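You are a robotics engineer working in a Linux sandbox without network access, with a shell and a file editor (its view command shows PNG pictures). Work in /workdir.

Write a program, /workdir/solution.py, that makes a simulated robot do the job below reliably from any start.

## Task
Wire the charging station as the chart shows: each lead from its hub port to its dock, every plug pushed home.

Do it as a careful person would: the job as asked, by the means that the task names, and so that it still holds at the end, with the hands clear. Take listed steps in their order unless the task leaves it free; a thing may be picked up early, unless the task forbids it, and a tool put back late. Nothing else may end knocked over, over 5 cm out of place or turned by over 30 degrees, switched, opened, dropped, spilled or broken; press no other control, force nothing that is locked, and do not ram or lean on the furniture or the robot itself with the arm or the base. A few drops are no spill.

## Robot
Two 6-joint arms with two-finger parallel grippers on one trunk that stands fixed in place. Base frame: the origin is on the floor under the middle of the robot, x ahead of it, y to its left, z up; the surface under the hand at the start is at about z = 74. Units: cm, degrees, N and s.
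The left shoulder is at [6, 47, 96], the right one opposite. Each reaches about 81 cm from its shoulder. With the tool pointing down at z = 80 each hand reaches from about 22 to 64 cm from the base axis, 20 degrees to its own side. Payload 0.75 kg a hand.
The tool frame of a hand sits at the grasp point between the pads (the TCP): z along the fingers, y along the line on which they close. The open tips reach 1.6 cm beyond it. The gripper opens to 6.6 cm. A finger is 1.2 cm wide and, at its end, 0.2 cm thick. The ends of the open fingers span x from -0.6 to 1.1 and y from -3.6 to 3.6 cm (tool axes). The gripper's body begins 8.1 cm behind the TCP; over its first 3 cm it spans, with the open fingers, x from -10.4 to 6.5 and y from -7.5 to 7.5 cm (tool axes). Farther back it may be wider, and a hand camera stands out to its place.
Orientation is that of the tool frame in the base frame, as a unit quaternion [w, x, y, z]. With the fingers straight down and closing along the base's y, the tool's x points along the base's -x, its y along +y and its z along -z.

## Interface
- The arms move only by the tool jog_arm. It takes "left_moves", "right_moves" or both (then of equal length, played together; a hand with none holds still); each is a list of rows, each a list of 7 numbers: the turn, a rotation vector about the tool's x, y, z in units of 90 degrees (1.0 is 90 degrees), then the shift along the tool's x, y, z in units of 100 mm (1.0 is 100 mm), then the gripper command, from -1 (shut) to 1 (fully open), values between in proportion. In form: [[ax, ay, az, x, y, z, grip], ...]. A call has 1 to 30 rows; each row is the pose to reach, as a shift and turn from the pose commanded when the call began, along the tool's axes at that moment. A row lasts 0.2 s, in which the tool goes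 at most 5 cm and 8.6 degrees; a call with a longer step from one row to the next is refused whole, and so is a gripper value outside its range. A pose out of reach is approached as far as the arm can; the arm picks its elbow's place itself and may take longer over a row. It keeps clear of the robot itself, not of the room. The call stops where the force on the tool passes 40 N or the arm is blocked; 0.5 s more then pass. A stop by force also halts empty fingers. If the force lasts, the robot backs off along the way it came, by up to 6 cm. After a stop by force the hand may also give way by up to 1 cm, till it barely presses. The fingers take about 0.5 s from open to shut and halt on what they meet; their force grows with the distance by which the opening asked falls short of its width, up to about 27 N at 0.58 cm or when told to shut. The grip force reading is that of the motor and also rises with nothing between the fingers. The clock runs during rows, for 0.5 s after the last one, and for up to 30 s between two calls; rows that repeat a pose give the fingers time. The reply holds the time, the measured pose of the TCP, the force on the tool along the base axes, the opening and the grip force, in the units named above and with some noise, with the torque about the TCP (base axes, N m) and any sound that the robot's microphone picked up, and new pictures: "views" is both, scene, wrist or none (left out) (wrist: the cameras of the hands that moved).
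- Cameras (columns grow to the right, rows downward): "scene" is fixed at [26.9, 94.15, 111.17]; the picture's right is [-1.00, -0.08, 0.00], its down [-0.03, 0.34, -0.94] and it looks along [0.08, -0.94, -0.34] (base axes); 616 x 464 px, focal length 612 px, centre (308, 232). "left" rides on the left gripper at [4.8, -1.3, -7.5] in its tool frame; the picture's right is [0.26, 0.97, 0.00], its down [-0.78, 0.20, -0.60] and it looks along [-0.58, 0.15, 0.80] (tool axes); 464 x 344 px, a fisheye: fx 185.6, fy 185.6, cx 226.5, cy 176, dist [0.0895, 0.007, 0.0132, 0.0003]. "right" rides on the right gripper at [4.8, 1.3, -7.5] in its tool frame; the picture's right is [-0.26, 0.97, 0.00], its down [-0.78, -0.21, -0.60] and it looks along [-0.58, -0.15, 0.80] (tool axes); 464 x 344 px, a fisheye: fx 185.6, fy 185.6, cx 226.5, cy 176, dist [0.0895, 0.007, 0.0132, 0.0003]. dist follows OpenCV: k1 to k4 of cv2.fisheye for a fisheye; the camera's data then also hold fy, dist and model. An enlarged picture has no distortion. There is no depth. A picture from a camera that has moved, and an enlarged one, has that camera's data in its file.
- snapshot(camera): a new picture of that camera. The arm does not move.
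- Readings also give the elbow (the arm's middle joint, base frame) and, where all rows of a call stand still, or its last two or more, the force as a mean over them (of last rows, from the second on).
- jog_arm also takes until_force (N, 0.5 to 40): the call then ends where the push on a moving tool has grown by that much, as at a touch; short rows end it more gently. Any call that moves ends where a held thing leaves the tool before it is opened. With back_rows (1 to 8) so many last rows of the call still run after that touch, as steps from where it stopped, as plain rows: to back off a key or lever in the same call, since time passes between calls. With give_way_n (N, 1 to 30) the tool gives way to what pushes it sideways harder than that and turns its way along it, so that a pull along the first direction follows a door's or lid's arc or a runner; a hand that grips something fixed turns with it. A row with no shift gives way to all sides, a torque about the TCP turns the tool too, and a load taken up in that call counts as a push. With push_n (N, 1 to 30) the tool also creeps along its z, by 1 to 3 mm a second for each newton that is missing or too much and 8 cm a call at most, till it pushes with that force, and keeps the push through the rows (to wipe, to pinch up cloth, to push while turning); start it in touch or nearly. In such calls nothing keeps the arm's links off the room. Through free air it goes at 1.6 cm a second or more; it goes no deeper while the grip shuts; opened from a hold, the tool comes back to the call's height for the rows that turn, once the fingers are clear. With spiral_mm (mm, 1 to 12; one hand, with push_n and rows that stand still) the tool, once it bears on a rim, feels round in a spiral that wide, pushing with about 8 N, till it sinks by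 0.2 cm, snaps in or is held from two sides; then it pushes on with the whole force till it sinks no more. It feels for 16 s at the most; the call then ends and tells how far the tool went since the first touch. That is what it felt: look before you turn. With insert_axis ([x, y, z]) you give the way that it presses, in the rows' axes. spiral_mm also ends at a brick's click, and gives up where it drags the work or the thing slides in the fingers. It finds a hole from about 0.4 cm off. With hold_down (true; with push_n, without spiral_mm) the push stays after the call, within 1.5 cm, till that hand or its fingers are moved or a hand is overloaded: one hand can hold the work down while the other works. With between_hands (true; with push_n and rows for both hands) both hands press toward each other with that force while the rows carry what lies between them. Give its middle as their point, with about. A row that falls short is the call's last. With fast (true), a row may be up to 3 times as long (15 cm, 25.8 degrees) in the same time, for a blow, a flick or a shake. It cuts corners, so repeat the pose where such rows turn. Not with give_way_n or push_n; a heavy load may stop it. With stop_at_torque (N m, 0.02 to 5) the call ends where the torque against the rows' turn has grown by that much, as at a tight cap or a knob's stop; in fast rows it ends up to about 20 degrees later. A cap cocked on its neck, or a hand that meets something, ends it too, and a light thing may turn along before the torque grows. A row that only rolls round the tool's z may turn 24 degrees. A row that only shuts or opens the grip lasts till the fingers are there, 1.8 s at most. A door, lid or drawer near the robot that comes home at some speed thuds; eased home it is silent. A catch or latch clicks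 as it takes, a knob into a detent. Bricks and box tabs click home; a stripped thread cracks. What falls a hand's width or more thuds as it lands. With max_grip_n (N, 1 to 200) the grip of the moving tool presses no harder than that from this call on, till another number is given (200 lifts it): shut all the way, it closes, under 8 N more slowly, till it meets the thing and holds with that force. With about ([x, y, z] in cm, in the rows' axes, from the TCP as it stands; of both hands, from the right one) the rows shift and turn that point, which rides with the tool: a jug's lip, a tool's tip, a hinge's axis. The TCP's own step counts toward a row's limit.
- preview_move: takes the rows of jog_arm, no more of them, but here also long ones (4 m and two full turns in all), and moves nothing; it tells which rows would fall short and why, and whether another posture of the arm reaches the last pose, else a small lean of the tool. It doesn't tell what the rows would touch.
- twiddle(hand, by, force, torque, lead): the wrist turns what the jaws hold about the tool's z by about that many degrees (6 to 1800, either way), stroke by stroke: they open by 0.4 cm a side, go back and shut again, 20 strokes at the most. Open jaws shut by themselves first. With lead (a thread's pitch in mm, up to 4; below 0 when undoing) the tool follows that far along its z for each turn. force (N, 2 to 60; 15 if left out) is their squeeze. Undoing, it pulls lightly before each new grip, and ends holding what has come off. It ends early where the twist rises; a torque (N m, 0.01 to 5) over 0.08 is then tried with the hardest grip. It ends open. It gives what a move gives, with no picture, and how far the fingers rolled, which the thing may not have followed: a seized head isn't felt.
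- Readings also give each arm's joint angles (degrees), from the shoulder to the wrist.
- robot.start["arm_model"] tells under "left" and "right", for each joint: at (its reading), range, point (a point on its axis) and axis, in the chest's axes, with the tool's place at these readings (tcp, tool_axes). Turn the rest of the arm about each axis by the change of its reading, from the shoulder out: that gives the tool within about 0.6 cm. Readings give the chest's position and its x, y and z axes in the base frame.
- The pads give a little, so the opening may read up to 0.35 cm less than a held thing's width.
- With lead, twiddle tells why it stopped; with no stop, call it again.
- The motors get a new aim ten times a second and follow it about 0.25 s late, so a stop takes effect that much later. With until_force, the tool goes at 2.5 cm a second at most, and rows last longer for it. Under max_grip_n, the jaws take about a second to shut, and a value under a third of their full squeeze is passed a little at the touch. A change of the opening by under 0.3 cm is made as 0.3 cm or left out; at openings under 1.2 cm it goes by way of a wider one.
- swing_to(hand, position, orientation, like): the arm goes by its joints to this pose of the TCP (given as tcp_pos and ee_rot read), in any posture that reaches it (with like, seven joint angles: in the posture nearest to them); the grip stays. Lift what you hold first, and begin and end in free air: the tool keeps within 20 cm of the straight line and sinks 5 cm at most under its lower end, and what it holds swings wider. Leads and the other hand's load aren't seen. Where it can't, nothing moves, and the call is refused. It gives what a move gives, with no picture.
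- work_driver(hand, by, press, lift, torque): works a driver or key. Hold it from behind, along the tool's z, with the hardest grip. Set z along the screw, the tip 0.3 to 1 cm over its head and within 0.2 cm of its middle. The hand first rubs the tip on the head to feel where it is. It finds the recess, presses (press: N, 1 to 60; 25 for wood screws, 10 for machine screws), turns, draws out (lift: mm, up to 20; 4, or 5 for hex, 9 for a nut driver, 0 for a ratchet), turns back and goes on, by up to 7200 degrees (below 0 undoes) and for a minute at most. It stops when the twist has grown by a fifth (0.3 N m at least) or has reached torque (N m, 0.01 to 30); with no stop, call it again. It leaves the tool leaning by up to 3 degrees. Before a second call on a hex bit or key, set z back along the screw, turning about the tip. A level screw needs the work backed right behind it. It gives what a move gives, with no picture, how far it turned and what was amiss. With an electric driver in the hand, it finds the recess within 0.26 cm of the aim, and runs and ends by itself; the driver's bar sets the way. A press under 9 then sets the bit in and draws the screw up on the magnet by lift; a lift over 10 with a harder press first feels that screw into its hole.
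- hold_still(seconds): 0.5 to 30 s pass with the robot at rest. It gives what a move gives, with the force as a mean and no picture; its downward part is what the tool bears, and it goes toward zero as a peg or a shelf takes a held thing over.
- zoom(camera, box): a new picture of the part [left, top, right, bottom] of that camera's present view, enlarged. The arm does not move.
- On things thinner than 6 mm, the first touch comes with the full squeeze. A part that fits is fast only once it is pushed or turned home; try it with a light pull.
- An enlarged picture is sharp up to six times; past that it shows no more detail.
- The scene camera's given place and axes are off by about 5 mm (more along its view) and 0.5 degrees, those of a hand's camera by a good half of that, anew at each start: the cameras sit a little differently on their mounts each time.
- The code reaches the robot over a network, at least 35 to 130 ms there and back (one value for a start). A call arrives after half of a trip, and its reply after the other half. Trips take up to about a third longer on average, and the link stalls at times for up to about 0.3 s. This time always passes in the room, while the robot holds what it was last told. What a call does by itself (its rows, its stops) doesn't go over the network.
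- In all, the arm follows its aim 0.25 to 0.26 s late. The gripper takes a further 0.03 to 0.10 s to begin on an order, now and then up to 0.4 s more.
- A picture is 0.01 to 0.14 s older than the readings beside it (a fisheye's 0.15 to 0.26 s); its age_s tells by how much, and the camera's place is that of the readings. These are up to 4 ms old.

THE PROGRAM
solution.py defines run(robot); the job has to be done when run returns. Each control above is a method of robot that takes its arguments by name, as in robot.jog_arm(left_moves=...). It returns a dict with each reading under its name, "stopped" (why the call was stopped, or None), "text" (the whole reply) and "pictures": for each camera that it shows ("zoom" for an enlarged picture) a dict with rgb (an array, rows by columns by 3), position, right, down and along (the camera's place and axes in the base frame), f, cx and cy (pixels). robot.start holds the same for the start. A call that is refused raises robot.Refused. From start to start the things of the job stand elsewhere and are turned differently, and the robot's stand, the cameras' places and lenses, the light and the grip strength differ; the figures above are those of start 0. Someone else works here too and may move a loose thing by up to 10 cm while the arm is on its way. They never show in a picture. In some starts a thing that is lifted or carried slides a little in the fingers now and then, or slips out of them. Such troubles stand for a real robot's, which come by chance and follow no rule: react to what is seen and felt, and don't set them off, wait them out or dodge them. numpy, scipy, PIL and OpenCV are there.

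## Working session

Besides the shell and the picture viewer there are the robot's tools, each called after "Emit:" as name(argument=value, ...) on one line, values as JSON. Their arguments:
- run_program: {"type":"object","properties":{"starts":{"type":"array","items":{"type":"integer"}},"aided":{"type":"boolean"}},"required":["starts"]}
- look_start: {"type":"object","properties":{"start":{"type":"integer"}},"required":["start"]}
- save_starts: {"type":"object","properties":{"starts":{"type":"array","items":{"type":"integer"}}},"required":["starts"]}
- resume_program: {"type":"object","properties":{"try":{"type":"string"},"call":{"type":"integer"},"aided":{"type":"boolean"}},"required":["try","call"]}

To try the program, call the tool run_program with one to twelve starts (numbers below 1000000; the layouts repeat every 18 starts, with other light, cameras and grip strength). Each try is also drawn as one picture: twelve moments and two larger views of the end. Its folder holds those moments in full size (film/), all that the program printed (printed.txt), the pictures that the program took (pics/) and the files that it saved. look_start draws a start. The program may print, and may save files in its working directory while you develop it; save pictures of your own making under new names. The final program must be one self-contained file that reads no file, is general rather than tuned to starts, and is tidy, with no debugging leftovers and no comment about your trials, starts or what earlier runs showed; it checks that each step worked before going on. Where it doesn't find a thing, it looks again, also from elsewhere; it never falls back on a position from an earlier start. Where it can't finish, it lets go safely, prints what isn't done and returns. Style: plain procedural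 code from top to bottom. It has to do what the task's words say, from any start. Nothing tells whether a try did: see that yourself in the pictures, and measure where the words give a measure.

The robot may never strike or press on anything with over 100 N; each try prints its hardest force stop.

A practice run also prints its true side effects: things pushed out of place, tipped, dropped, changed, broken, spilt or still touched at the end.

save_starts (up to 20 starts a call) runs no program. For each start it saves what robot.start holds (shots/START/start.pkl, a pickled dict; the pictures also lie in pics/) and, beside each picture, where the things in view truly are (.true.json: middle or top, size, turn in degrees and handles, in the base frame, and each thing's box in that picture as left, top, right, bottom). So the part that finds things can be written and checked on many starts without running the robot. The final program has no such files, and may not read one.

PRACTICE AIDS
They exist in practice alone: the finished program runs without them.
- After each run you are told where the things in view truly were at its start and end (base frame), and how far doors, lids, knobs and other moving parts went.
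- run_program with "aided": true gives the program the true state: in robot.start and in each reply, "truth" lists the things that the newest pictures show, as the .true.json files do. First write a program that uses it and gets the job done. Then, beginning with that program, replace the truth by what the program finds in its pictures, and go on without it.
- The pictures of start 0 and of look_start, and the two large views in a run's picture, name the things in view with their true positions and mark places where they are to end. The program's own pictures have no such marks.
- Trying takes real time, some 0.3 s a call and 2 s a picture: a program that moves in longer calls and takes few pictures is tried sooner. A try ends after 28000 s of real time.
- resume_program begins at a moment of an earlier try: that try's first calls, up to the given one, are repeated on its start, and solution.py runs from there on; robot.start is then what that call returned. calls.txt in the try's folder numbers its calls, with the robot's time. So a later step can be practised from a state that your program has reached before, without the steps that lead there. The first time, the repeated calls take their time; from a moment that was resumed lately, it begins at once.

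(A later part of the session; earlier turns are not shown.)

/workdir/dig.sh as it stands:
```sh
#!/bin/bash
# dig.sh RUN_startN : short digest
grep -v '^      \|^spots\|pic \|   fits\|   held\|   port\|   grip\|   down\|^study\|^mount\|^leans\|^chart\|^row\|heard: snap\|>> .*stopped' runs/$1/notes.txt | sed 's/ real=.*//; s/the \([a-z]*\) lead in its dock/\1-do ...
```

```bash
cd /workdir && sed -n 431,1000p src/p5.py
```

```text
    show(pic, 'inspect', port=port, axes=job.axes)  #D
    if plug is None or abs(plug.p[1] - port[1]) > 1.5 or abs(plug.p[2] - port[2]) > 0.55 or angle_between(plug.R, job.axes) > 15:
        return None
    p, R, score = max((fit_edges(pic, job.edges, plug.p + [out, 0, 0], job.axes, (8, 5, 3, 2), (1.5, 1.5, 1.5, 0.3, 0.05, 0.03), 0.05)
                       for out in (-0.1, 0.25, 0.6)), key=lambda fit: fit[2])
    fit_edges(pic, job.edges, p, R, (2,), doubt=[.001] * 6)  #D
    sight, off = R.T @ unit(plug.p - pic.at), R.T @ (plug.p - p)
    plug.out = FACE - (off[0] - sight[0] * off[2] / sight[2])
    note('   inspect', job.colour, job.kind, (p - port).round(2), round(score, 2), off.round(2), 'out', round(plug.out, 2)); show(pic, 'inspect', port=port, axes=job.axes)  #D
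    return plug if score > 0.4 and plug.out < TIP[job.kind] + 0.2 else None


def push_again(hand, plug):
    """Take a plug that stands out of its port, set it straight and push it home."""
    job = plug.job
    pitch, _ = best_pitch(lambda pitch: room_at(hand, plug.p, job.axes, grip_for(job.kind, pitch)))
    _, grip = take_hold(hand, plug, pitch, backs=(1.7, 2.0))
    line, sag = in_line(hand, job, grip), hand.sag
    go(hand, *line, step=0.3)
    hand.sag = sag
    drive_home(hand, job, grip, line)
    note('   AGAIN', job.colour, job.kind, hand.heard)  #D
    job.home = 'snap' in hand.heard or plug.out < 0.15
    let_go(hand)


# ---------------------------------------------------------------- the job

def survey(hands):
    for hand in hands:
        for spot in ([30, 33 * hand.sign, TABLE + 24], [34, 42 * hand.sign, TABLE + 20]):
            go(hand, spot, tool_axes(-8), rest=2)
            if calibrate_camera(hand):
                break
    hub = find_hub(hands)
    for hand in hands:
        hand.perch = np.array([hub.p[0] - 13, hub.p[1] + 29 * hand.sign, TABLE + 31])
    for hand in hands:
        if hand.side not in hub.at and abs(hub.p[1] - hand.shoulder[1]) < 55:
            study(hands, hand, hub, ['wide'])
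    docks = find_docks(hands, hub)
    for hand in hands:
        leans = [rotvec(box.lean[hand.side]) for box in [hub] + docks if hand.side in box.lean]
        hand.usual_lean = from_rotvec(np.mean(leans or [np.zeros(3)], 0))
        note('leans', hand.side, np.round(leans, 1).tolist())  #D
    jobs = plan_jobs(hands, hub, docks, read_chart(hands, hub, docks))
    look_over(hands, jobs)
    return in_order(jobs)


def in_order(jobs):
    """Put the plugs in an order in which the leads do not get hooked round each other. First come the
    leads that lie near their ports and will not cross: all their dock ends, which draws them apart, then
    their hub ends. The other leads are then laid over them one by one."""
    def way(lead):
        spots = [spot.p[1] for spot in lead[0].spots[:2]]
        return abs(np.mean(spots) - (lead[0].p[1] + lead[1].p[1]) / 2) if spots else 25

    first, later = [], []
    for lead in sorted(leads_of(jobs), key=way):
        crossing = any(in_loop(other, job.p, 0) for other, _ in first for job in lead)
        (later if crossing else first).append(lead)
    for number, lead in [(0, lead) for lead in first] + list(enumerate(later, 1)):
        lead[0].turn = lead[1].turn = number
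    first.sort(key=lambda lead: lead[1].p[1])
    return [dock for _, dock in first] + [hub for hub, _ in first] + [job for lead in later for job in lead]


def in_the_way(jobs, job, checked):
    """Loose plugs of later leads over which the job's lead would be laid, the farthest from the hub first."""
    spots = [(other, spot) for other in jobs if other.turn > job.turn and not other.home and other.tries < MOST_TRIES
             for spot in other.spots[:1] if spot.score > 0.6 and in_loop(job, spot.middle, 4.5)
             and all(colour != other.colour or np.linalg.norm(spot.p - p) > 2.5 for colour, p in checked)]
    middle = np.mean([other.p[1] for other in jobs])
    return sorted(spots, key=lambda item: -abs(item[1].p[1] - middle))


def work_on(hands, jobs, views, job, checked):
    """One step toward getting the job's plug home: clear its way, bring it nearer, or plug it in."""
    if job.user:
        plug = inspect(hands, job)
        if plug is None:
            job.user = None
        else:
            push_again(job.user, plug)
        return

    for other, spot in in_the_way(jobs, job, checked):
        found = examine(hands, [end for end in (other, other.mate) if not end.home], spot, partial(route_aside, hands, jobs, views))
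        if found and in_loop(job, middle_of(found[0]), 5.5):
            plug, route = found
            note('aside', plug.job.colour, plug.shape, route.hand.side, route.pitch, plug.p.round(1), round(heading_of(plug.R)))  #D
            plug, grip, _ = pick(route.hand, plug, route.pitch)
            put_down(route.hand, plug.job, grip, aside_places(jobs, views, plug.job, plug))
            return
        checked.append((other.colour, spot.p))

    plug, route = find_plug(hands, jobs, job, partial(route_to_port, hands, jobs, views))
    note('route', route.hand.side, route.pitch, plug.shape, plug.p.round(1), round(heading_of(plug.R)), route.direct)  #D
    plug, grip, sound = pick(route.hand, plug, route.pitch)
    if sound and route.direct and room_at_port(route.hand, job, grip) > -0.5:
        job.home = plug_in(route.hand, job, grip)
        let_go(route.hand)
    else:
        put_down(route.hand, job, grip, relay_places(jobs, views, job, plug))


def recover(hands):
    """After a setback: lower whatever is held to the table, let go and lift the hands clear."""
    for hand in hands:
        for attempt in range(3):
            try:
                if hand.opening == 0:
                    at_row = hand.pos[0] > hand.perch[0] + 8.5
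                    if hand.squeeze > 8 and hand.pos[2] > TABLE + 2.5 and not at_row and attempt == 0:
                        go(hand, np.r_[hand.pos[:2], TABLE + 2.2], true_axes(hand), step=1)
                    let_go(hand)
                park(hand)
                break
            except (Setback, hand.robot.Refused) as trouble:
                print('While clearing the', hand.side, 'hand:', trouble)


def look_over(hands, jobs):
    make_way(hands, None)
    views = [wide_view(hand) for hand in hands]
    note_plugs(jobs, views)
    return views


def connect_all(hands, jobs):
    checked = []
    while True:
        if any('pop' in hand.heard for hand in hands):
            check_all(hands, jobs)
        job = next((job for job in jobs if not job.home and job.tries < MOST_TRIES), None)
        if job is None:
            return
        try:
            views = look_over(hands, jobs)
            note('JOB', job.name, job.tries, clock())  #D
            work_on(hands, jobs, views, job, checked)
        except (Setback, hands[0].robot.Refused) as trouble:
            print(f'{job.name}: {trouble}')
            note('SETBACK', trouble)  #D
            recover(hands)
        job.tries += 1


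def check_all(hands, jobs):
    """Look at every plug that went home; one that has come out again is open once more."""
    for hand in hands:
        hand.heard.clear()
    for job in sorted((job for job in jobs if job.home), key=lambda job: job.p[1]):
        try:
            plug = inspect(hands, job)
            job.home = plug is not None and plug.out < 0.3
        except (Setback, hands[0].robot.Refused) as trouble:
            print(f'{job.name}: {trouble}')
            recover(hands)


def run(robot):
    hands = [new_hand(robot, side) for side in ('left', 'right')]
    jobs = None
    for _ in range(3):
        try:
            jobs = jobs or survey(hands)
        except (Setback, robot.Refused) as trouble:
            print('Survey:', trouble)
            recover(hands)
    if jobs is None:
        print('Not done: no lead is connected, as the station could not be made out.')
        save_log()  #D
        return

    for _ in range(3):
        connect_all(hands, jobs)
        check_all(hands, jobs)
        if all(job.home or job.tries >= MOST_TRIES for job in jobs):
            break
    recover(hands)
    missing = [job.name for job in jobs if not job.home]
    print('Not done: ' + '; '.join(missing) if missing else 'All plugs are home.')
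    note('END', missing, clock()); save_log()  #D
```

```bash
cd /workdir && cat src/p2.py src/p3.py src/debug.py
```

```text
# ---------------------------------------------------------------- fitting edge models

def chain(points, facing, dark=0):
    """Edges through these points, each as start, end, the way its face looks, and whether
    the dark side is known (1 or -1 for the side)."""
    return [[*a, *b, *facing, dark] for a, b in zip(points, points[1:])]


def port_edges(kind, y=0.0):
    w, h = PORT[kind]
    if kind == 'barrel':
        rim = [(1.023 * w * np.cos(a), 1.023 * h * np.sin(a)) for a in np.linspace(0, 2 * np.pi, 13)]
    else:
        rim = [(-w, -h), (w, -h), (w, h), (-w, h), (-w, -h)]
    return chain([(0, y + a, b) for a, b in rim], (-1, 0, 0), -1)


def box_edges(kind):
    """The hub (kind 'wide') or a dock, seen from the middle of its ports, with x into the box."""
    front = (-1, 0, 0)
    if kind == 'wide':
        edges = chain([(0.09, -8.44, -2.23), (0.09, 8.44, -2.23)], front)
        edges += chain([(0.09, -8.8, -1.93), (0.09, -8.8, 1.62), (0.09, 8.8, 1.62), (0.09, 8.8, -1.93)], front)
        edges += chain([(6.59, -8.44, 1.57), (6.59, 8.44, 1.57)], UP)
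        for y in (-8.94, 8.94):
            edges += chain([(0.6, y, 1.57), (6.1, y, 1.57)], UP)
        for y in HUB_PORTS:
            edges += port_edges(kind, y)
        return np.array(edges)
    edges = chain([(0.15, -4.2, -2.5), (0.15, 4.2, -2.5)], front)
    edges += chain([(0.07, -4.5, 0.91), (0.07, 4.5, 0.91)], front)
    edges += chain([(x, y, 1.76) for x, y in [(0.07, -4.5), (0.07, 4.5), (6.64, 4.5), (6.64, -4.5), (0.07, -4.5)]], UP)
    for y in (-4.48, 4.48):
        edges += chain([(0.12, y, -2.3), (0.07, y, 1.76)], front)
    return np.array(edges + port_edges(kind))


def visible_pieces(pic, edges, p, R):
    """Cut the edges that face the camera into pieces of some 14 pixels: starts, ends, dark sides."""
    eye = (pic.at - p) @ R
    pieces = []
    for edge in edges:
        a, b, facing = edge[:3], edge[3:6], edge[6:9]
        if unit(eye - (a + b) / 2) @ facing > 0.15:
            length = max(np.linalg.norm(project(pic, p + R @ a) - project(pic, p + R @ b)), 6)
            cuts = np.linspace(1.5 / length, 1 - 1.5 / length, int(np.clip(round(length / 14), 1, 60)) + 1)
            pieces += [[*(a + (b - a) * s), *(a + (b - a) * t), edge[9]] for s, t in zip(cuts, cuts[1:])]
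    pieces = np.reshape(pieces, (-1, 7))
    return pieces[:, :3], pieces[:, 3:6], pieces[:, 6]


def find_steps(pic, a, b, dark, reach):
    """Look across each piece for a step in colour: its pixel, the way across, and its strength."""
    normal = unit((b - a) @ [[0, 1], [-1, 0]])
    offsets = np.arange(-reach - 3, reach + 3.01, 0.5)
    along = a[:, None] + (b - a)[:, None] * ((np.arange(8) + 0.5) / 8)[:, None]
    grid = along[:, :, None] + normal[:, None, None] * offsets[:, None]
    profile = sample(pic.raw, grid.reshape(-1, len(offsets), 2)).reshape(len(a), 8, -1, 3).mean(1)
    slope = 2 * gaussian_filter1d(profile, 1.6 if reach < 5 else 2.4, axis=1, order=1)[:, 5:-5]
    offsets, known = offsets[5:-5], dark[:, None] != 0
    size = np.where(known, np.maximum(slope.sum(2) * dark[:, None] / 3 ** 0.5, 0), np.linalg.norm(slope, axis=2))
    peak = (size >= np.roll(size, 1, 1)) & (size >= np.roll(size, -1, 1))
    merit = np.where(known, size, np.minimum(size, 10)) * np.exp(-0.5 * (offsets / reach) ** 2) * peak
    k = merit.argmax(1).clip(1, len(offsets) - 2)
    before, top, after = (size[np.arange(len(a)), k + d] for d in (-1, 0, 1))
    shift = offsets[k] + 0.25 * np.clip((before - after) / np.minimum(before - 2 * top + after, -1e-6), -1, 1)
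    pixels = (a + b) / 2 + normal * shift[:, None]
    inside = ((pixels > 5) & (pixels < np.array(pic.raw.shape[1::-1]) - 6)).all(1)
    return pixels, normal, top * inside


def fit_edges(pic, edges, p0, R0, reaches, doubt=(3, 3, 3, 2, 2, 2), unseen=1.0):
    """Fit an edge model to a picture, from a guess that is good to about doubt (three turns, three shifts).
    Gives its pose and the share of its edges that were found, in which hidden ones weigh unseen."""
    def pose(x):
        return p0 + x[3:], from_rotvec(x[:3]) @ R0

    def misfit(x):
        p, R = pose(x)
        return ((project(pic, p + (a + b) / 2 @ R.T) - pixels) * normal).sum(1) * weight

    def cost(x):
        return np.r_[robust(misfit(x) * 5 / reach), x / doubt]

    x = np.zeros(6)
    for reach in reaches:
        p, R = pose(x)
        a, b, dark = visible_pieces(pic, edges, p, R)
        if len(a) < 6:
            return p0, R0, 0.0
        pixels, normal, strength = find_steps(pic, project(pic, p + a @ R.T), project(pic, p + b @ R.T), dark, reach)
        seen = sample(pic.hidden, pixels[None], 1)[0] == 0
        weight = np.clip((strength - 0.5) / 2, 0, 1) * np.where(dark != 0, 1.5, 1) * seen
        x = least_squares(cost, x, x_scale=[3, 3, 3, 1, 1, 1], max_nfev=25).x
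    found = (np.abs(misfit(x)) < weight) * np.minimum(weight, 1)
    draw_edges(pic, edges, *pose(x), pixels, found)  #D
    return *pose(x), np.average(found, weights=(1 + 3 * np.abs(dark)) * np.where(seen, 1, unseen))


def calibrate_camera(hand):
    """Find where the camera sits from where the open fingertips appear."""
    R = true_axes(hand)
    pic = close_view(hand, hand.pos + 1.2 * R[:, 2], 180)
    pic.hidden[:] = 0
    edges = [edge for side in (-1, 1) for edge in chain(on_finger(hand, FINGERTIP, side), -UP, side)]
    p, _, score = fit_edges(pic, np.array(edges), hand.pos, R, (30, 20, 12, 6, 3), doubt=[0.02] * 3 + [0.6] * 3)
    shift = R.T @ (hand.pos - p)
    note('mount', hand.side, (hand.mount + shift).round(2), round(score, 2))  #D
    if score < 0.6 or np.linalg.norm(shift) > 1.2:
        return False
    hand.mount += shift
    return True


# ---------------------------------------------------------------- hub and docks

def edge_maps(pic):
    """For each of twelve directions, how near each pixel is to an edge that runs across it."""
    smooth = cv2.GaussianBlur(pic.raw, (0, 0), 1.2)
    gx, gy = cv2.Sobel(smooth, -1, 1, 0) / 8, cv2.Sobel(smooth, -1, 0, 1) / 8
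    xx, yy, xy = (gx * gx).sum(2), (gy * gy).sum(2), (gx * gy).sum(2)
    strength = np.clip((np.sqrt(xx + yy) - 0.7) / 2, 0, 1) * (1 - pic.hidden)
    angle = np.arctan2(2 * xy, xx - yy)
    disc = cv2.getStructuringElement(cv2.MORPH_ELLIPSE, (7, 7))
    maps = [strength * np.clip(4 * np.cos(angle - k * np.pi / 6) - 3, 0, 1) for k in range(12)]
    return np.array([cv2.GaussianBlur(cv2.dilate(cv2.GaussianBlur(m, (0, 0), 1.2), disc), (0, 0), 1.5) for m in maps])


def find_port(pic, p, R, kind, radius):
    """The clearest port-shaped patch on a box's face within radius of p, and how clear it is."""
    steps = np.arange(-int((radius + 1.2) * 30), int((radius + 1.2) * 30) + 1) / 30
    y, z = np.meshgrid(steps, steps)
    pixels = project(pic, p + y[..., None] * R[:, 1] + z[..., None] * R[:, 2])
    face = sample(cv2.GaussianBlur(pic.raw, (0, 0), 0.7), pixels)
    seen = (sample(pic.hidden, pixels, 1) == 0).astype(np.float32)
    a, b = np.meshgrid(np.arange(-33, 34) / 30, np.arange(-33, 34) / 30)
    w, h = PORT[kind]
    outside = np.hypot(a, b) - w if kind == 'barrel' else np.maximum(np.abs(a) - w, np.abs(b) - h)

    def statistics(region):
        kernel = region.astype(np.float32) / region.sum()
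        share = cv2.filter2D(seen, -1, kernel) + 1e-6
        mean = cv2.filter2D(face * seen[..., None], -1, kernel) / share[..., None]
        square = cv2.filter2D((face ** 2).sum(2) * seen, -1, kernel) / share
        return mean, np.maximum(square - (mean ** 2).sum(2), 0), share

    hole, hole_spread, hole_share = statistics(outside < -0.03)
    rim, rim_spread, rim_share = statistics((outside > 0.06) & (outside < 0.3))
    clear = np.linalg.norm(rim - hole, axis=2) / np.sqrt(rim_spread + 0.3 * hole_spread + 9)
    clear *= (hole_share > 0.6) & (rim_share > 0.5) & (np.hypot(y, z) < radius)
    best = np.unravel_index(clear.argmax(), clear.shape)
    return p + y[best] * R[:, 1] + z[best] * R[:, 2], clear[best]


def find_boxes(pic, kind, centre, half_depth, half_width, most):
    """Try a box's edges at all places round centre; gives the best fits as (score, position, axes)."""
    maps, edges = edge_maps(pic), box_edges(kind)
    places = centre + np.stack(np.meshgrid(np.arange(-half_depth, half_depth, 0.3), np.arange(-half_width, half_width, 0.3),
                                           [-1.0, 0.0, 1.0]), -1).reshape(-1, 3)
    guesses = []
    for heading in (-10, -5, 0, 5, 10):
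        R = turn('z', heading)
        a, b, dark = visible_pieces(pic, edges, centre, R)
        run = project(pic, centre + b @ R.T) - project(pic, centre + a @ R.T)
        way = np.round(np.arctan2(run[:, 1], run[:, 0]) * 12 / np.pi + 6).astype(int) % 12
        pixels = np.round(project(pic, places[:, None] + (a + b) / 2 @ R.T)).astype(int)
        inside = pixels.clip(0, np.array(maps.shape[:0:-1]) - 1)
        hits = maps[way, inside[..., 1], inside[..., 0]] * (inside == pixels).all(2)
        scores = np.average(hits, axis=1, weights=1 + 3 * np.abs(dark))
        guesses += [(scores[k], places[k], R) for k in np.argsort(-scores)[:300]]
    seeds = []
    for _, p, R in sorted(guesses, key=lambda guess: -guess[0]):
        near = [np.linalg.norm(p - q) for q, _ in seeds]
        if len(seeds) < most and min(near, default=9) > 0.7 and sum(d < 3 for d in near) < 3:
            seeds.append((p, R))
    fits = [fit_edges(pic, edges, p, R, (10, 6, 3, 2)) for p, R in seeds]
    upright = [(score, p, R) for p, R, score in fits if R[2, 2] > 0.97 and abs(p[2] - centre[2]) < 3]
    return sorted(upright, key=lambda fit: -fit[0])


def straighten(hand, p, R, axes):
    """A box was seen at p and R but truly has these axes: correct the hand's lean, and give p anew."""
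    fix = axes @ R.T
    hand.lean = hand.read.T @ fix @ true_axes(hand)
    return hand.pos + fix @ (p - hand.pos)


def port_clearness(pic, p, R, kind):
    return min(find_port(pic, p + y * R[:, 1], R, kind, 0.15)[1] for y in (HUB_PORTS if kind == 'wide' else [0]))


def dock_label(pic, p, R):
    """The strip of a dock's top that bears its name, seen square on."""
    y, x = np.meshgrid(np.linspace(4.2, -4.2, 196), np.linspace(2.6, 0.4, 52))
    return sample(pic.rgb, project(pic, p + np.stack([x, y, np.full_like(x, 1.76)], -1) @ R.T))


# ---------------------------------------------------------------- the chart

def chart_bars(pic, row_x):
    """For each colour the longest bar behind the row, as the rays to its left and its right end."""
    bars = {}
    for colour, mask in pic.lead.items():
        count, labels = cv2.connectedComponents(mask.astype(np.uint8))
        longest = 20
        for k in range(1, count):
            pixels = np.argwhere(labels == k)[:, ::-1]
            if len(pixels) < 25:
                continue
            middle = pixels.mean(0)
            way = np.linalg.eigh(np.cov(pixels.T))[1][:, 1]
            along, across = (pixels - middle) @ way, (pixels - middle) @ [-way[1], way[0]]
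            ray = rays(pic, middle)
            behind = pic.at[0] + ray[0] * (TABLE - pic.at[2]) / min(ray[2], -0.01) > row_x + 10
            if behind and np.ptp(along) > max(longest, 4 * np.ptp(across)):
                longest = np.ptp(along)
                ends = rays(pic, middle + np.outer([along.min(), along.max()], way))
                bars[colour] = ends[np.argsort(-np.arctan2(ends[:, 1], ends[:, 0]))]
    return bars


def chart_rows(pic, bars):
    """For each colour the hub port that its bar starts from, counted from 0, and the label that it leads to."""
    ends = np.array(list(bars.values()))
    ranks = np.argsort(np.argsort(-ends[..., 2], axis=0), axis=0)
    sheet = np.stack([np.tile([0.0, 1.0], (len(bars), 1)), ranks], -1).reshape(-1, 2)
    pixels = project(pic, pic.at + ends).reshape(-1, 2)
    warp = cv2.findHomography(sheet, pixels)[0]
    if warp is None or np.abs(cv2.perspectiveTransform(sheet[None], warp)[0] - pixels).max() > 6:
        return None
    rows = {}
    for colour, (port, line) in zip(bars, ranks):
        grid = np.stack(np.meshgrid(np.linspace(0.97, 1.76, 234), line + np.linspace(-0.34, 0.34, 78)), -1)
        label = cv2.perspectiveTransform(grid, warp)
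        if label.min() < 0 or label.max() > len(pic.rgb):
            return None
        rows[colour] = port, sample(pic.rgb, label)
    return rows


def likeness(on_chart, on_dock):
    """How well a dock's name matches a label on the chart, up to 1."""
    label, name = (cv2.GaussianBlur(patch.mean(2), (0, 0), 1.5) for patch in (on_chart, on_dock))
    return max(cv2.matchTemplate(label, cv2.resize(name, None, fx=scale, fy=scale), cv2.TM_CCOEFF_NORMED).max()
               for scale in np.arange(0.88, 1.13, 0.03))


# ---------------------------------------------------------------- plugs

def plug_pattern(pic, middle, zoom, kind, heading):
    """A plug's shape as the camera sees it, in weights that sum to 1 over the plug and to -1 over a rim round it."""
    def drawn(points):
        pixels = project(pic, middle + np.array(points) @ turn('z', heading).T) - project(pic, middle)
        return np.round(16 * (40 + zoom * pixels)).astype(np.int32)

    shape = np.zeros((81, 81), np.uint8)
    corners = np.array(list(product((-0.5, 0.5), repeat=3))) * (np.array(BODY[kind]) - 0.3)
    cv2.fillConvexPoly(shape, cv2.convexHull(drawn(corners)), 1, shift=4)
    cv2.line(shape, *drawn([(-1.4, 0, 0), (-2.9, 0, 0)]), 1, 4, shift=4)
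    rim = cv2.dilate(shape, cv2.getStructuringElement(cv2.MORPH_ELLIPSE, (11, 11))) - cv2.dilate(shape, np.ones((3, 3)))
    cv2.line(rim, *drawn([(-2.0, 0, 0), (-3.5, 0, 0)]), 0, 9, shift=4)
    return (shape / shape.sum() - rim / rim.sum()).astype(np.float32)


def match_plug(pic, colour, middle, kinds):
    """The plug that best explains a patch of colour: its rough pose, and how well each kind matches there."""
    centre, zoom = project(pic, middle), 10 * np.linalg.norm(middle - pic.at) / pic.f
    grid = centre + np.stack(np.meshgrid(np.arange(-55, 56), np.arange(-55, 56)), -1) / zoom
    patch = sample(pic.strength[colour], grid)
    unknown = sample(np.any([*pic.lead.values(), *pic.finger.values()], 0) & ~pic.lead[colour], grid, 1)
    patch = np.maximum(np.clip(1.5 * patch / patch[50:61, 50:61].max() - 0.25, 0, 1), 0.4 * unknown)
    headings = np.arange(-180, 180, 6)
    scores = np.array([[cv2.matchTemplate(patch, plug_pattern(pic, middle, zoom, kind, heading), cv2.TM_CCORR)
                        for heading in headings] for kind in kinds])
    _, k, row, column = np.unravel_index(scores.argmax(), scores.shape)
    ray, R = rays(pic, centre + np.array([column - 15, row - 15]) / zoom), turn('z', headings[k])
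    middle = pic.at + ray * (middle[2] - pic.at[2]) / ray[2]
    return SimpleNamespace(p=middle + 1.4 * R[:, 0], R=R, middle=middle, match=dict(zip(kinds, scores.max((1, 2, 3)))),
                           score=scores.max(), distance=np.linalg.norm(middle - pic.at))


def distinct(spots, apart):
    """The best of each group of spots that lie together, best first."""
    kept = []
    for spot in sorted(spots, key=lambda spot: 0.003 * spot.distance - spot.score):
        if all(np.linalg.norm(spot.middle - other.middle) > apart for other in kept):
            kept.append(spot)
    return kept


def spot_plugs(pic, job, low, high, level):
    """What looks like a plug of the job's lead, between two corners of a level plane."""
    x, y = np.meshgrid(np.arange(low[0], high[0], 0.1), np.arange(low[1], high[1], 0.1))
    plane = np.stack([x, y, np.full_like(x, level)], -1)
    top = (sample(pic.lead[job.colour], project(pic, plane)) > 0.5).astype(np.uint8)
    thickness = 0.2 * cv2.distanceTransform(cv2.morphologyEx(top, cv2.MORPH_CLOSE, np.ones((3, 3))), cv2.DIST_L2, 5)
    spots = []
    while thickness.max() > 0.8 and len(spots) < 8:
        thickest = plane[np.unravel_index(thickness.argmax(), thickness.shape)]
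        spots.append(match_plug(pic, job.colour, thickest, (job.kind, job.mate.kind)))
        for done, radius in ((thickest, 1.2), (spots[-1].middle, 2.5)):
            thickness[np.linalg.norm(plane - done, axis=2) < radius] = 0
    return distinct([spot for spot in spots if spot.score > 0.55], 2.0)


def lead_outline(pic, colour, ignore):
    """Points on the outline of a lead, to a fraction of a pixel, except where other things hide it."""
    mask = cv2.morphologyEx(pic.lead[colour].astype(np.uint8), cv2.MORPH_CLOSE, np.ones((3, 3)))
    contours = [c[:, 0] for c in cv2.findContours(mask, cv2.RETR_LIST, cv2.CHAIN_APPROX_NONE)[0] if len(c) > 40]
    others = np.any([pic.lead[c] for c in HUE if c != colour], 0).astype(np.uint8)
    others = cv2.dilate(cv2.morphologyEx(others, cv2.MORPH_OPEN, np.ones((5, 5))) | ignore, np.ones((7, 7)))
    points = np.vstack(contours + [np.zeros((1, 2), int)])[::2]
    points = points[(points.min(1) > 5) & (points.max(1) < len(mask) - 6) & (others[points[:, 1], points[:, 0]] == 0)]
    gy, gx = np.gradient(gaussian_filter(mask.astype(np.float32), 2.0))
    outward = -unit(np.stack([gx, gy], -1)[points[:, 1], points[:, 0]])
    offsets = np.arange(-4, 4.01, 0.25)
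    across = points[:, None] + offsets[:, None] * outward[:, None]
    tint = map_coordinates(gaussian_filter(pic.rgb @ TINT[colour], 0.7), [across[..., 1], across[..., 0]], order=1)
    drop = tint[:, :-4] - tint[:, 4:]
    weight = np.maximum(drop - 0.6 * drop.max(1, keepdims=True), 0) + 1e-9
    return points + outward * (weight @ offsets[2:-2] / weight.sum(1))[:, None]


def ray_gaps(eye, directions, starts, ends):
    """How near each ray comes to each line segment, and how far along the segment that is."""
    a, e = starts - eye, ends - starts
    ad, ed = directions @ a.T, directions @ e.T
    ee, ae, aa = (e * e).sum(1) - ed * ed, (a * e).sum(1) - ad * ed, (a * a).sum(1) - ad * ad
    t = np.clip(-ae / (ee + 1e-12), 0, 1)
    return np.sqrt(np.maximum(aa + 2 * t * ae + t * t * ee, 0)), t


def outline_misfit(eye, directions, shape):
    """By how much rays pass a plug, a rounded block with a cone behind it, and which of them go to its cable."""
    length, width, height = BODY[shape]
    rounding = 0.2
    low, high = np.array([-length, -width / 2, -height / 2]) + rounding, np.array([0, width / 2, height / 2]) - rounding
    corners = np.array([[high[k] if i >> k & 1 else low[k] for k in range(3)] for i in range(8)])
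    first, second = np.array([(i, i | bit) for i in range(8) for bit in (1, 2, 4) if not i & bit]).T
    gap = ray_gaps(eye, directions, corners[first], corners[second])[0].min(1)
    t0, t1 = (low - eye) / directions, (high - eye) / directions
    through = np.minimum(t0, t1).max(1) < np.maximum(t0, t1).min(1)
    body = np.where(through, -gap, gap) - rounding
    gap, t = (v[:, 0] for v in ray_gaps(eye, directions, np.array([[-length, 0, 0]]), np.array([[-length - 1, 0, 0]])))
    cone = gap - (0.38 - 0.11 * t)
    return np.minimum(body, cone), (t > 0.93) & (cone < body)


def fit_plug(pic, colour, shape, p0, R0, doubt, ignore):
    """Fit a plug to its outline, from a guess that is good to about doubt (three turns and three shifts
    in the plug's axes). Gives its pose, the length of outline that fits, and the share of it that does."""
    pixels = lead_outline(pic, colour, ignore)
    directions = rays(pic, pixels)
    near = np.linalg.norm(np.cross(p0 - 1.6 * R0[:, 0] - pic.at, directions), axis=1) < 2.9
    pixels, directions = pixels[near], directions[near]
    if len(pixels) < 20:
        return SimpleNamespace(p=p0, R=R0, shape=shape, length=0.0, share=0.0)

    def pose(x):
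        return p0 + R0 @ x[3:], R0 @ from_rotvec(x[:3])

    def misfit(x, used):
        p, R = pose(x)
        return outline_misfit((pic.at - p) @ R, directions[used] @ R, shape)

    x, every = np.zeros(6), slice(None)
    for scale in (0.2, 0.08, 0.04, 0.015):
        gaps, cable = misfit(x, every)
        used = ~cable & (gaps < 0.2 + 2.5 * scale)
        x = least_squares(lambda x: np.r_[0.3 * robust(misfit(x, used)[0] / scale), x / doubt], x, x_scale=doubt, max_nfev=20).x
    p, R = pose(x)
    gaps, cable = misfit(x, every)
    gaps = np.where(cable, np.inf, np.abs(gaps))
    draw_points(pic, pixels, gaps)  #D
    good = (gaps < 0.025).sum()
    return SimpleNamespace(p=p, R=R, shape=shape, length=2.2 * good * np.linalg.norm(p - pic.at) / pic.f,
                           share=good / max((gaps < 0.6).sum(), 1))


import pickle as _pickle
_LOG = dict(pics=[], n=0)
DRAW = False
_TXT = open('notes.txt', 'w') if __name__ != 'dev' else None
np.set_printoptions(suppress=True, linewidth=200, legacy='1.25')
def note(*a): print(*a, file=_TXT, flush=True)
def trace(hand, reply):
    _LOG['t'] = reply['t']
    extra = [s[:140] for s in reply['text'].split('chest axes')[-1].split('\n')[1:] if s.strip() and 'so far' not in s]
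    if extra: note('   >>', reply['t'], extra)
def keep(hand, shot, pic):
    pic.n = _LOG['n']; _LOG['n'] += 1
    pic.state = dict(side=hand.side, pos=hand.pos, read=hand.read, gap=hand.gap, lean=hand.lean.copy(), mount=hand.mount.copy())
    _LOG['pics'].append(pic.state)
def draw_edges(pic, edges, p, R, pixels, found):
    im = pic.raw[..., ::-1].astype(np.uint8).copy()
    for e in edges:
        a, b = project(pic, p + e[:6].reshape(2, 3) @ R.T).clip(-3000, 3000)
        cv2.line(im, tuple((a * 16).round().astype(int)), tuple((b * 16).round().astype(int)), (0, 255, 0), 1, cv2.LINE_AA, 4)
    for m, g in zip(pixels, found): cv2.circle(im, tuple(m.clip(-3000, 3000).round().astype(int)), 2, (255, 0, 0) if g > .3 else (0, 0, 255), -1)
    pic.drawn = im
def draw_points(pic, pixels, misfit):
    im = getattr(pic, 'drawn', pic.raw[..., ::-1].astype(np.uint8)).copy()
    for q, e in zip(pixels, misfit): cv2.circle(im, tuple(int(round(a)) for a in q), 1, (0, 0, 0) if e > 50 else (255, 255, 0) if abs(e) < 0.02 else (255, 0, 255), -1)
    pic.drawn = im
def redraw(pic, colour, fit):
    fit_plug(pic, colour, fit.shape, fit.p, fit.R, np.full(6, 1e-4), pic.finger[1] | pic.finger[-1])
import time as _time
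_T0 = _time.time()
def clock():
    save_log()
    if _LOG['t'] > LIMIT: raise SystemExit
    return f"t={_LOG['t']} real={_time.time() - _T0:.0f} cpu={_time.process_time():.0f}"
LIMIT = 1500
def standoff(hand, job, grip): return job.axes.T @ (hand.pos + true_axes(hand) @ grip[0] - job.port[hand.side])
def show(pic, tag, **more):
    pic.state.update(more)
    if _TXT is None: return
    note('   [pic', pic.n, tag + ']') if tag in ('plug', 'near', 'port', 'inspect') else None
    cv2.imwrite(f'd{pic.n:03d}_{tag}.jpg', getattr(pic, 'drawn', pic.raw[..., ::-1].astype(np.uint8)))
def save_log(**more):
    _LOG.update(more); _pickle.dump(_LOG, open('log.pkl', 'wb'))
```

```bash
cd /workdir; ls runs | tail -40; cat x1.py
```

```text
010_start9
011_start0
011_start4
012_start0
013_start0
014_start0
015_start0
016_start0
017_start0
018_start0
019_start10
020_start0
021_start0
022_start0
023_start0
023_start4
023_start9
024_start9
025_start9
026_start9
027_start17
027_start4
027_start8
027_start9
028_start8
029_start8
030_start0
030_start1
030_start10
030_start12
030_start13
030_start14
030_start16
030_start2
030_start3
030_start5
030_start6
030_start7
031_start7
032_start7

def run(robot):
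    def close(rows, **kw):
        r = robot.jog_arm(left_moves=rows, views='none', **kw)
        print(r['t'], r['stopped'], r['left_contact_force'], r['left_finger_gap'], r['left_gripper_force'], r['left_tcp_pos'])
    print(robot.start['t'])
    close([[0,0,0,0,0,0,-1]]*3, max_grip_n=6)
    close([[0,0,0,0,0,0,-1]]*2)
    close([[0,0,0,0,0,0,-0.25]]*2, max_grip_n=200)
    close([[0,0,0,-0.03,0,-0.07,-0.25]]*2)
    close([[0,0,0,0,0,0,-1]]*3, max_grip_n=6)
    close([[0,0,0,0,0,0,-1]]*2, max_grip_n=200)
    close([[0,0,0,0,0,0,-1]]*2)
    close([[0,0,0,-0.15,0,-0.35,-1]]*2)
    close([[0,0,0,0,0,0,-1]]*2)
```

```bash
cd /workdir && for s in 5 10; do echo == $s; ./dig.sh 030_start$s | cut -c1-420; done
```

```text
== 5
JOB orange-dock 0 t=58.4|aside yellow barrel right 5 [ 41.1 -27.6 74.4] 26| put [ 40.5 -34.5 74.5]
orange-dock 1 t=89.5|aside yellow wide right 5 [ 34.4 -14.2 74.4] 27| put [ 43.5 -39.5 74.5]
orange-dock 2 t=119.5|route right 30 slim [40.1 -3.5 74.5] -33 True| R snap 0.69
green-dock 0 t=156.7|aside red wide left 5 [44.6 39.4 74.3] -14| put [37.5 53. 74.5]
green-dock 1 t=185.3|route left 15 slim [39.4 29.2 74.3] 15 True| R snap 0.5
orange-hub 0 t=221.7|route left 30 wide [47.3 10.4 74.3] 33 True| R snap 0.81
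green-hub 0 t=260.7|route left 30 wide [34.4 4.7 74.4] -92 True| R snap 0.76
yellow-hub 0 t=299.6|route right 5 wide [ 43.3 -39.8 74.3] -14 False| put [40.5 -4.5 74.5]
yellow-hub 1 t=329.5|route left 30 wide [40.5 -3.9 74.4] 13 True| R snap 0.68
yellow-dock 0 t=368.4|route right 25 barrel [ 38.5 -28.3 74.5] -71 False| put [43.5 -2. 74.5]
yellow-dock 1 t=402.6|route left 20 barrel [43.6 -1.7 74.5] 0 True| R snap 0.93
red-hub 0 t=441.2|route left 5 wide [37.5 53. 74.4] 2 True| R snap 0.95
red-dock 0 t=480.0|route left 25 barrel [43.3 42.2 74.4] 38 False| put [37.5 5.5 74.5]
red-dock 1 t=513.3|route left 25 barrel [37.3 6. 74.7] -26 False| put [37.5 5.5 74.5]
red-dock 2 t=542.9|route left 25 barrel [37.2 5.9 74.6] -27 False| put [37.5 5.5 74.5]
red-dock 3 t=573.3|route left 25 barrel [37.2 5.8 74.6] -28 False| put [37.5 5.5 74.5]
red-dock 4 t=602.4|route left 25 barrel [37.4 5.8 74.6] -28 False| put [37.5 5.5 74.5]
red-dock 5 t=632.1|route left 25 barrel [37.3 5.7 74.6] -28 False| put [37.5 5.5 74.5]
red-dock 6 t=662.5|route left 25 barrel [37.3 5.7 74.6] -29 False| put [37.5 5.5 74.5]
red-dock 7 t=692.6|route left 25 barrel [37.2 5.7 74.6] -29 False| put [37.5 5.5 74.5]
red-dock 8 t=723.0|route left 25 barrel [37.1 5.6 74.5] -30 False| put [37.5 5.5 74.5]
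red-dock 9 t=753.4|route left 25 barrel [37.3 5.7 74.6] -29 False| put [37.5 5.5 74.5]| insp orange slim 0.06| insp orange wide 0.1| insp yellow wide 0.1| insp red wide 0.09| insp green wide 0.1| insp yellow barrel 0.07| insp green slim 0.09|END ['red-dock'] t=809.2|
== 10
JOB orange-dock 0 t=69.2|aside yellow wide right 15 [ 45.2 -22.7 74.4] -23| put [ 48.5 -42.3 74.5]
orange-dock 1 t=98.6|route right 25 slim [ 52. -10.7 74.4] 24 True| R snap 0.66
green-dock 0 t=133.2|aside red wide left 15 [40. 30.5 74.5] 8| put [48.5 47.7 74.5]
green-dock 1 t=160.4|route left 20 slim [44. 22.3 74.4] 2 True| R snap 0.59
orange-hub 0 t=194.5|route right 25 wide [45.7 3.5 74.7] 54 False| put [45.5 0.2 74.5]
orange-hub 1 t=224.7|route right 25 wide [45.3 1.4 74.6] 45 False| put [45.5 0.2 74.5]
orange-hub 2 t=253.6|route right 25 wide [45.5 1.4 74.6] 44 False| put [45.5 0.2 74.5]
orange-hub 3 t=281.4|route right 25 wide [45.4 1.6 74.6] 44 False| put [45.5 0.2 74.5]
orange-hub 4 t=310.1|route right 25 wide [45.5 1.4 74.6] 43 False| put [45.5 0.2 74.5]
orange-hub 5 t=339.1|route right 25 wide [45.4 1.5 74.6] 42 False| put [45.5 0.2 74.5]
orange-hub 6 t=367.9|route right 25 wide [45.5 1.4 74.6] 41 False| put [45.5 0.2 74.5]
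orange-hub 7 t=396.5|route right 25 wide [45.4 1.3 74.6] 40 False| put [45.5 0.2 74.5]
orange-hub 8 t=425.0|route right 25 wide [45.4 1.3 74.6] 41 False| put [45.5 0.2 74.5]
orange-hub 9 t=454.1|route right 25 wide [45.3 1.3 74.6] 40 False| put [45.5 0.2 74.5]
green-hub 0 t=483.8|route left 20 wide [43.7 6.8 74. ] -54 True| R snap 0.87
yellow-hub 0 t=524.3|route right 25 wide [ 45.7 -43. 74.2] -57 False| put [42.5 5.2 74.5]
yellow-hub 1 t=555.4|route left 30 wide [43.1 5.9 74.7] 29 True| R snap 0.69
yellow-dock 0 t=593.1|route right 25 barrel [ 38. -31.6 74.4] -75 False| put [45.5 -2.3 74.5]
yellow-dock 1 t=626.9|route left 30 barrel [45.6 -2.3 74.7] 2 True| R snap 1.08
red-hub 0 t=666.7|route left 30 wide [48.6 48.7 74.7] 39 True| R miss 0.26| R snap 0.56
red-dock 0 t=721.0|route left 45 barrel [38.8 41.3 75. ] 79 False| put [45.5 -4.8 74.5]
red-dock 1 t=759.3|route right 30 barrel [45.4 -5.4 74.4] -26 True| R snap 1.08| insp orange slim 0.1| insp red barrel 0.09| insp yellow wide 0.07| insp red wide 0.17| insp green wide 0.11| insp yellow barrel 0.11| insp green slim 0.18|END ['orange-hub'] t=818.5|
```

```bash
cd /workdir && for s in 12 16; do echo == $s; ./dig.sh 030_start$s | cut -c1-330; done
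```

```text
== 12
JOB orange-dock 0 t=75.5|aside yellow wide right 5 [ 38. -20.8 74.3] 35| put [ 42.5 -44. 74.5]
orange-dock 1 t=107.8|route right 25 slim [ 41.9 -10.8 74.8] -5 True| R miss -0.44| R miss -0.37| R miss -0.35| R miss -0.39| R miss -0.39| R miss -0.35| R miss -0.33| R miss -0.24|SETBACK the plug did not find its port
orange-dock 2 t=242.5
orange-dock 3 t=250.6|route right 20 slim [ 51. -28. 74.8] -7 True| R miss 0.07| R snap 0.66
green-dock 0 t=299.8|aside red barrel left 15 [40.9 39.9 74.5] 31| put [45.5 48.5 74.5]
green-dock 1 t=329.5|aside red wide left 15 [47.6 27.3 74.3] -7| put [48.5 53.5 74.5]
green-dock 2 t=358.9|route left 20 slim [51.9 21.5 74.3] -6 True| R snap 0.56
orange-hub 0 t=408.9|route right 25 wide [43.5 3.5 74.1] 58 False| put [45.5 1. 74.5]
orange-hub 1 t=441.2|route right 25 wide [45.4 1.5 74.5] 43 False| put [45.5 1. 74.5]
orange-hub 2 t=471.3|route right 25 wide [45.6 1.6 74.5] 42 False| put [45.5 1. 74.5]
orange-hub 3 t=501.9|route right 25 wide [45.6 1.5 74.5] 43 False| put [45.5 1. 74.5]
orange-hub 4 t=533.2|route right 25 wide [45.6 1.5 74.5] 42 False| put [45.5 1. 74.5]
orange-hub 5 t=564.2|route right 25 wide [45.5 1.4 74.5] 41 False| put [45.5 1. 74.5]
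orange-hub 6 t=595.9|route right 25 wide [45.6 1.5 74.5] 42 False| put [45.5 1. 74.5]
orange-hub 7 t=626.8|route right 25 wide [45.7 1.4 74.5] 40 False| put [45.5 1. 74.5]
orange-hub 8 t=658.8|route right 25 wide [45.6 1.4 74.7] 40 False| put [45.5 1. 74.5]
orange-hub 9 t=691.1|route right 25 wide [45.6 1.7 74.5] 41 False| put [45.5 1. 74.5]
green-hub 0 t=721.6|route left 25 wide [49.7 6.1 74.1] -49 True| R snap 0.85
red-hub 0 t=763.2|route left 10 wide [48.3 53.9 74.4] 13 True| R snap 0.82
red-dock 0 t=804.9|route left 25 barrel [44.6 38.4 74.4] 50 False| >> 824.4 ['heard: pop']| put [42.5 1. 74.5]| insp orange slim 0.09| insp red wide 0.06| insp green wide 0.31
green-dock 3 t=860.5
green-dock 4 t=870.0|route left 20 slim [46.1 14.9 74. ] 77 True| R snap 0.51
green-hub 1 t=910.0| insp green wide 0.08| AGAIN green wide set()
red-dock 1 t=945.8|route left 15 barrel [41.4 13.2 74.4] -70 False| put [42.5 1. 74.5]
red-dock 2 t=978.3|route left 25 barrel [42.6 0.4 74.8] -61 False| put [42.5 1. 74.5]
red-dock 3 t=1013.0|route left 25 barrel [41.8 -0.8 74.5] -61 False| put [42.5 1. 74.5]
red-dock 4 t=1046.0|route left 25 barrel [41.5 -0.9 74.5] -61 False| put [42.5 -1.5 74.5]
red-dock 5 t=1078.7|SETBACK the plug was not found within reach
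red-dock 6 t=1190.5|SETBACK the plug was not found within reach
red-dock 7 t=1308.6|SETBACK the plug was not found within reach
red-dock 8 t=1442.5|SETBACK the plug was not found within reach|
== 16
JOB orange-dock 0 t=69.4|aside yellow wide right 5 [ 45.3 -26.9 74.4] 36| put [ 45.4 -37. 74.5]
orange-dock 1 t=99.0|route right 30 slim [48.8 -2.5 74.4] -19 True| R snap 0.7
green-dock 0 t=136.4|aside red barrel left -5 [37.2 44.7 74.5] 26| put [42.4 48. 74.5]
green-dock 1 t=163.3|aside red wide left 15 [44. 31.1 74.4] 10| put [48.4 55.5 74.5]
green-dock 2 t=191.3|route left 20 slim [43.3 24.4 74.3] 8 True| R snap 0.63
orange-hub 0 t=226.6|SETBACK the plug was not found within reach
orange-hub 1 t=313.1|SETBACK the plug was not found within reach
orange-hub 2 t=399.9|SETBACK the plug was not found within reach
orange-hub 3 t=493.4|SETBACK the plug was not found within reach
orange-hub 4 t=580.9|SETBACK the plug was not found within reach
orange-hub 5 t=669.6|SETBACK the plug was not found within reach
orange-hub 6 t=764.9|SETBACK the plug was not found within reach
orange-hub 7 t=853.4|SETBACK the plug was not found within reach
orange-hub 8 t=958.6|SETBACK the plug was not found within reach
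orange-hub 9 t=1046.3|SETBACK the plug was not found within reach
green-hub 0 t=1139.5|route left 30 wide [46.4 -2.1 74.6] -73 True| R stuck 0.55
green-hub 1 t=1186.0| insp green wide 0.48| AGAIN green wide {'snap'}
yellow-hub 0 t=1212.7|route right 5 wide [ 45.3 -36.9 74.3] 0 False| put [42.4 -4.5 74.5]
yellow-hub 1 t=1242.0|route right 25 wide [42.5 -3.7 74.4] 34 False| put [42.4 -4.5 74.5]
yellow-hub 2 t=1270.4|route right 25 wide [42.5 -3.8 74.4] 29 False| put [42.4 -4.5 74.5]
yellow-hub 3 t=1298.3|route right 25 wide [42.6 -4. 74.4] 26 False| put [42.4 -4.5 74.5]
yellow-hub 4 t=1325.7|route right 25 wide [42.6 -3.9 74.4] 25 False| put [42.4 -4.5 74.5]
yellow-hub 5 t=1353.3|route right 25 wide [42.5 -3.9 74.5] 24 False| put [42.4 -4.5 74.5]
yellow-hub 6 t=1381.7|route right 25 wide [42.4 -3.8 74.4] 25 False| put [42.4 -4.5 74.5]
yellow-hub 7 t=1409.6|route right 25 wide [42.5 -4. 74.4] 23 False| put [42.4 -4.5 74.5]
yellow-hub 8 t=1436.4|route right 25 wide [42.5 -3.9 74.4] 23 False| put [42.4 -4.5 74.5]
yellow-hub 9 t=1464.0|route right 25 wide [42.6 -3.7 74.4] 23 False| put [42.4 -4.5 74.5]
yellow-dock 0 t=1491.3|route right 25 barrel [ 50.5 -34. 74.5] -31 False| put [42.4 5.5 74.5]|
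```

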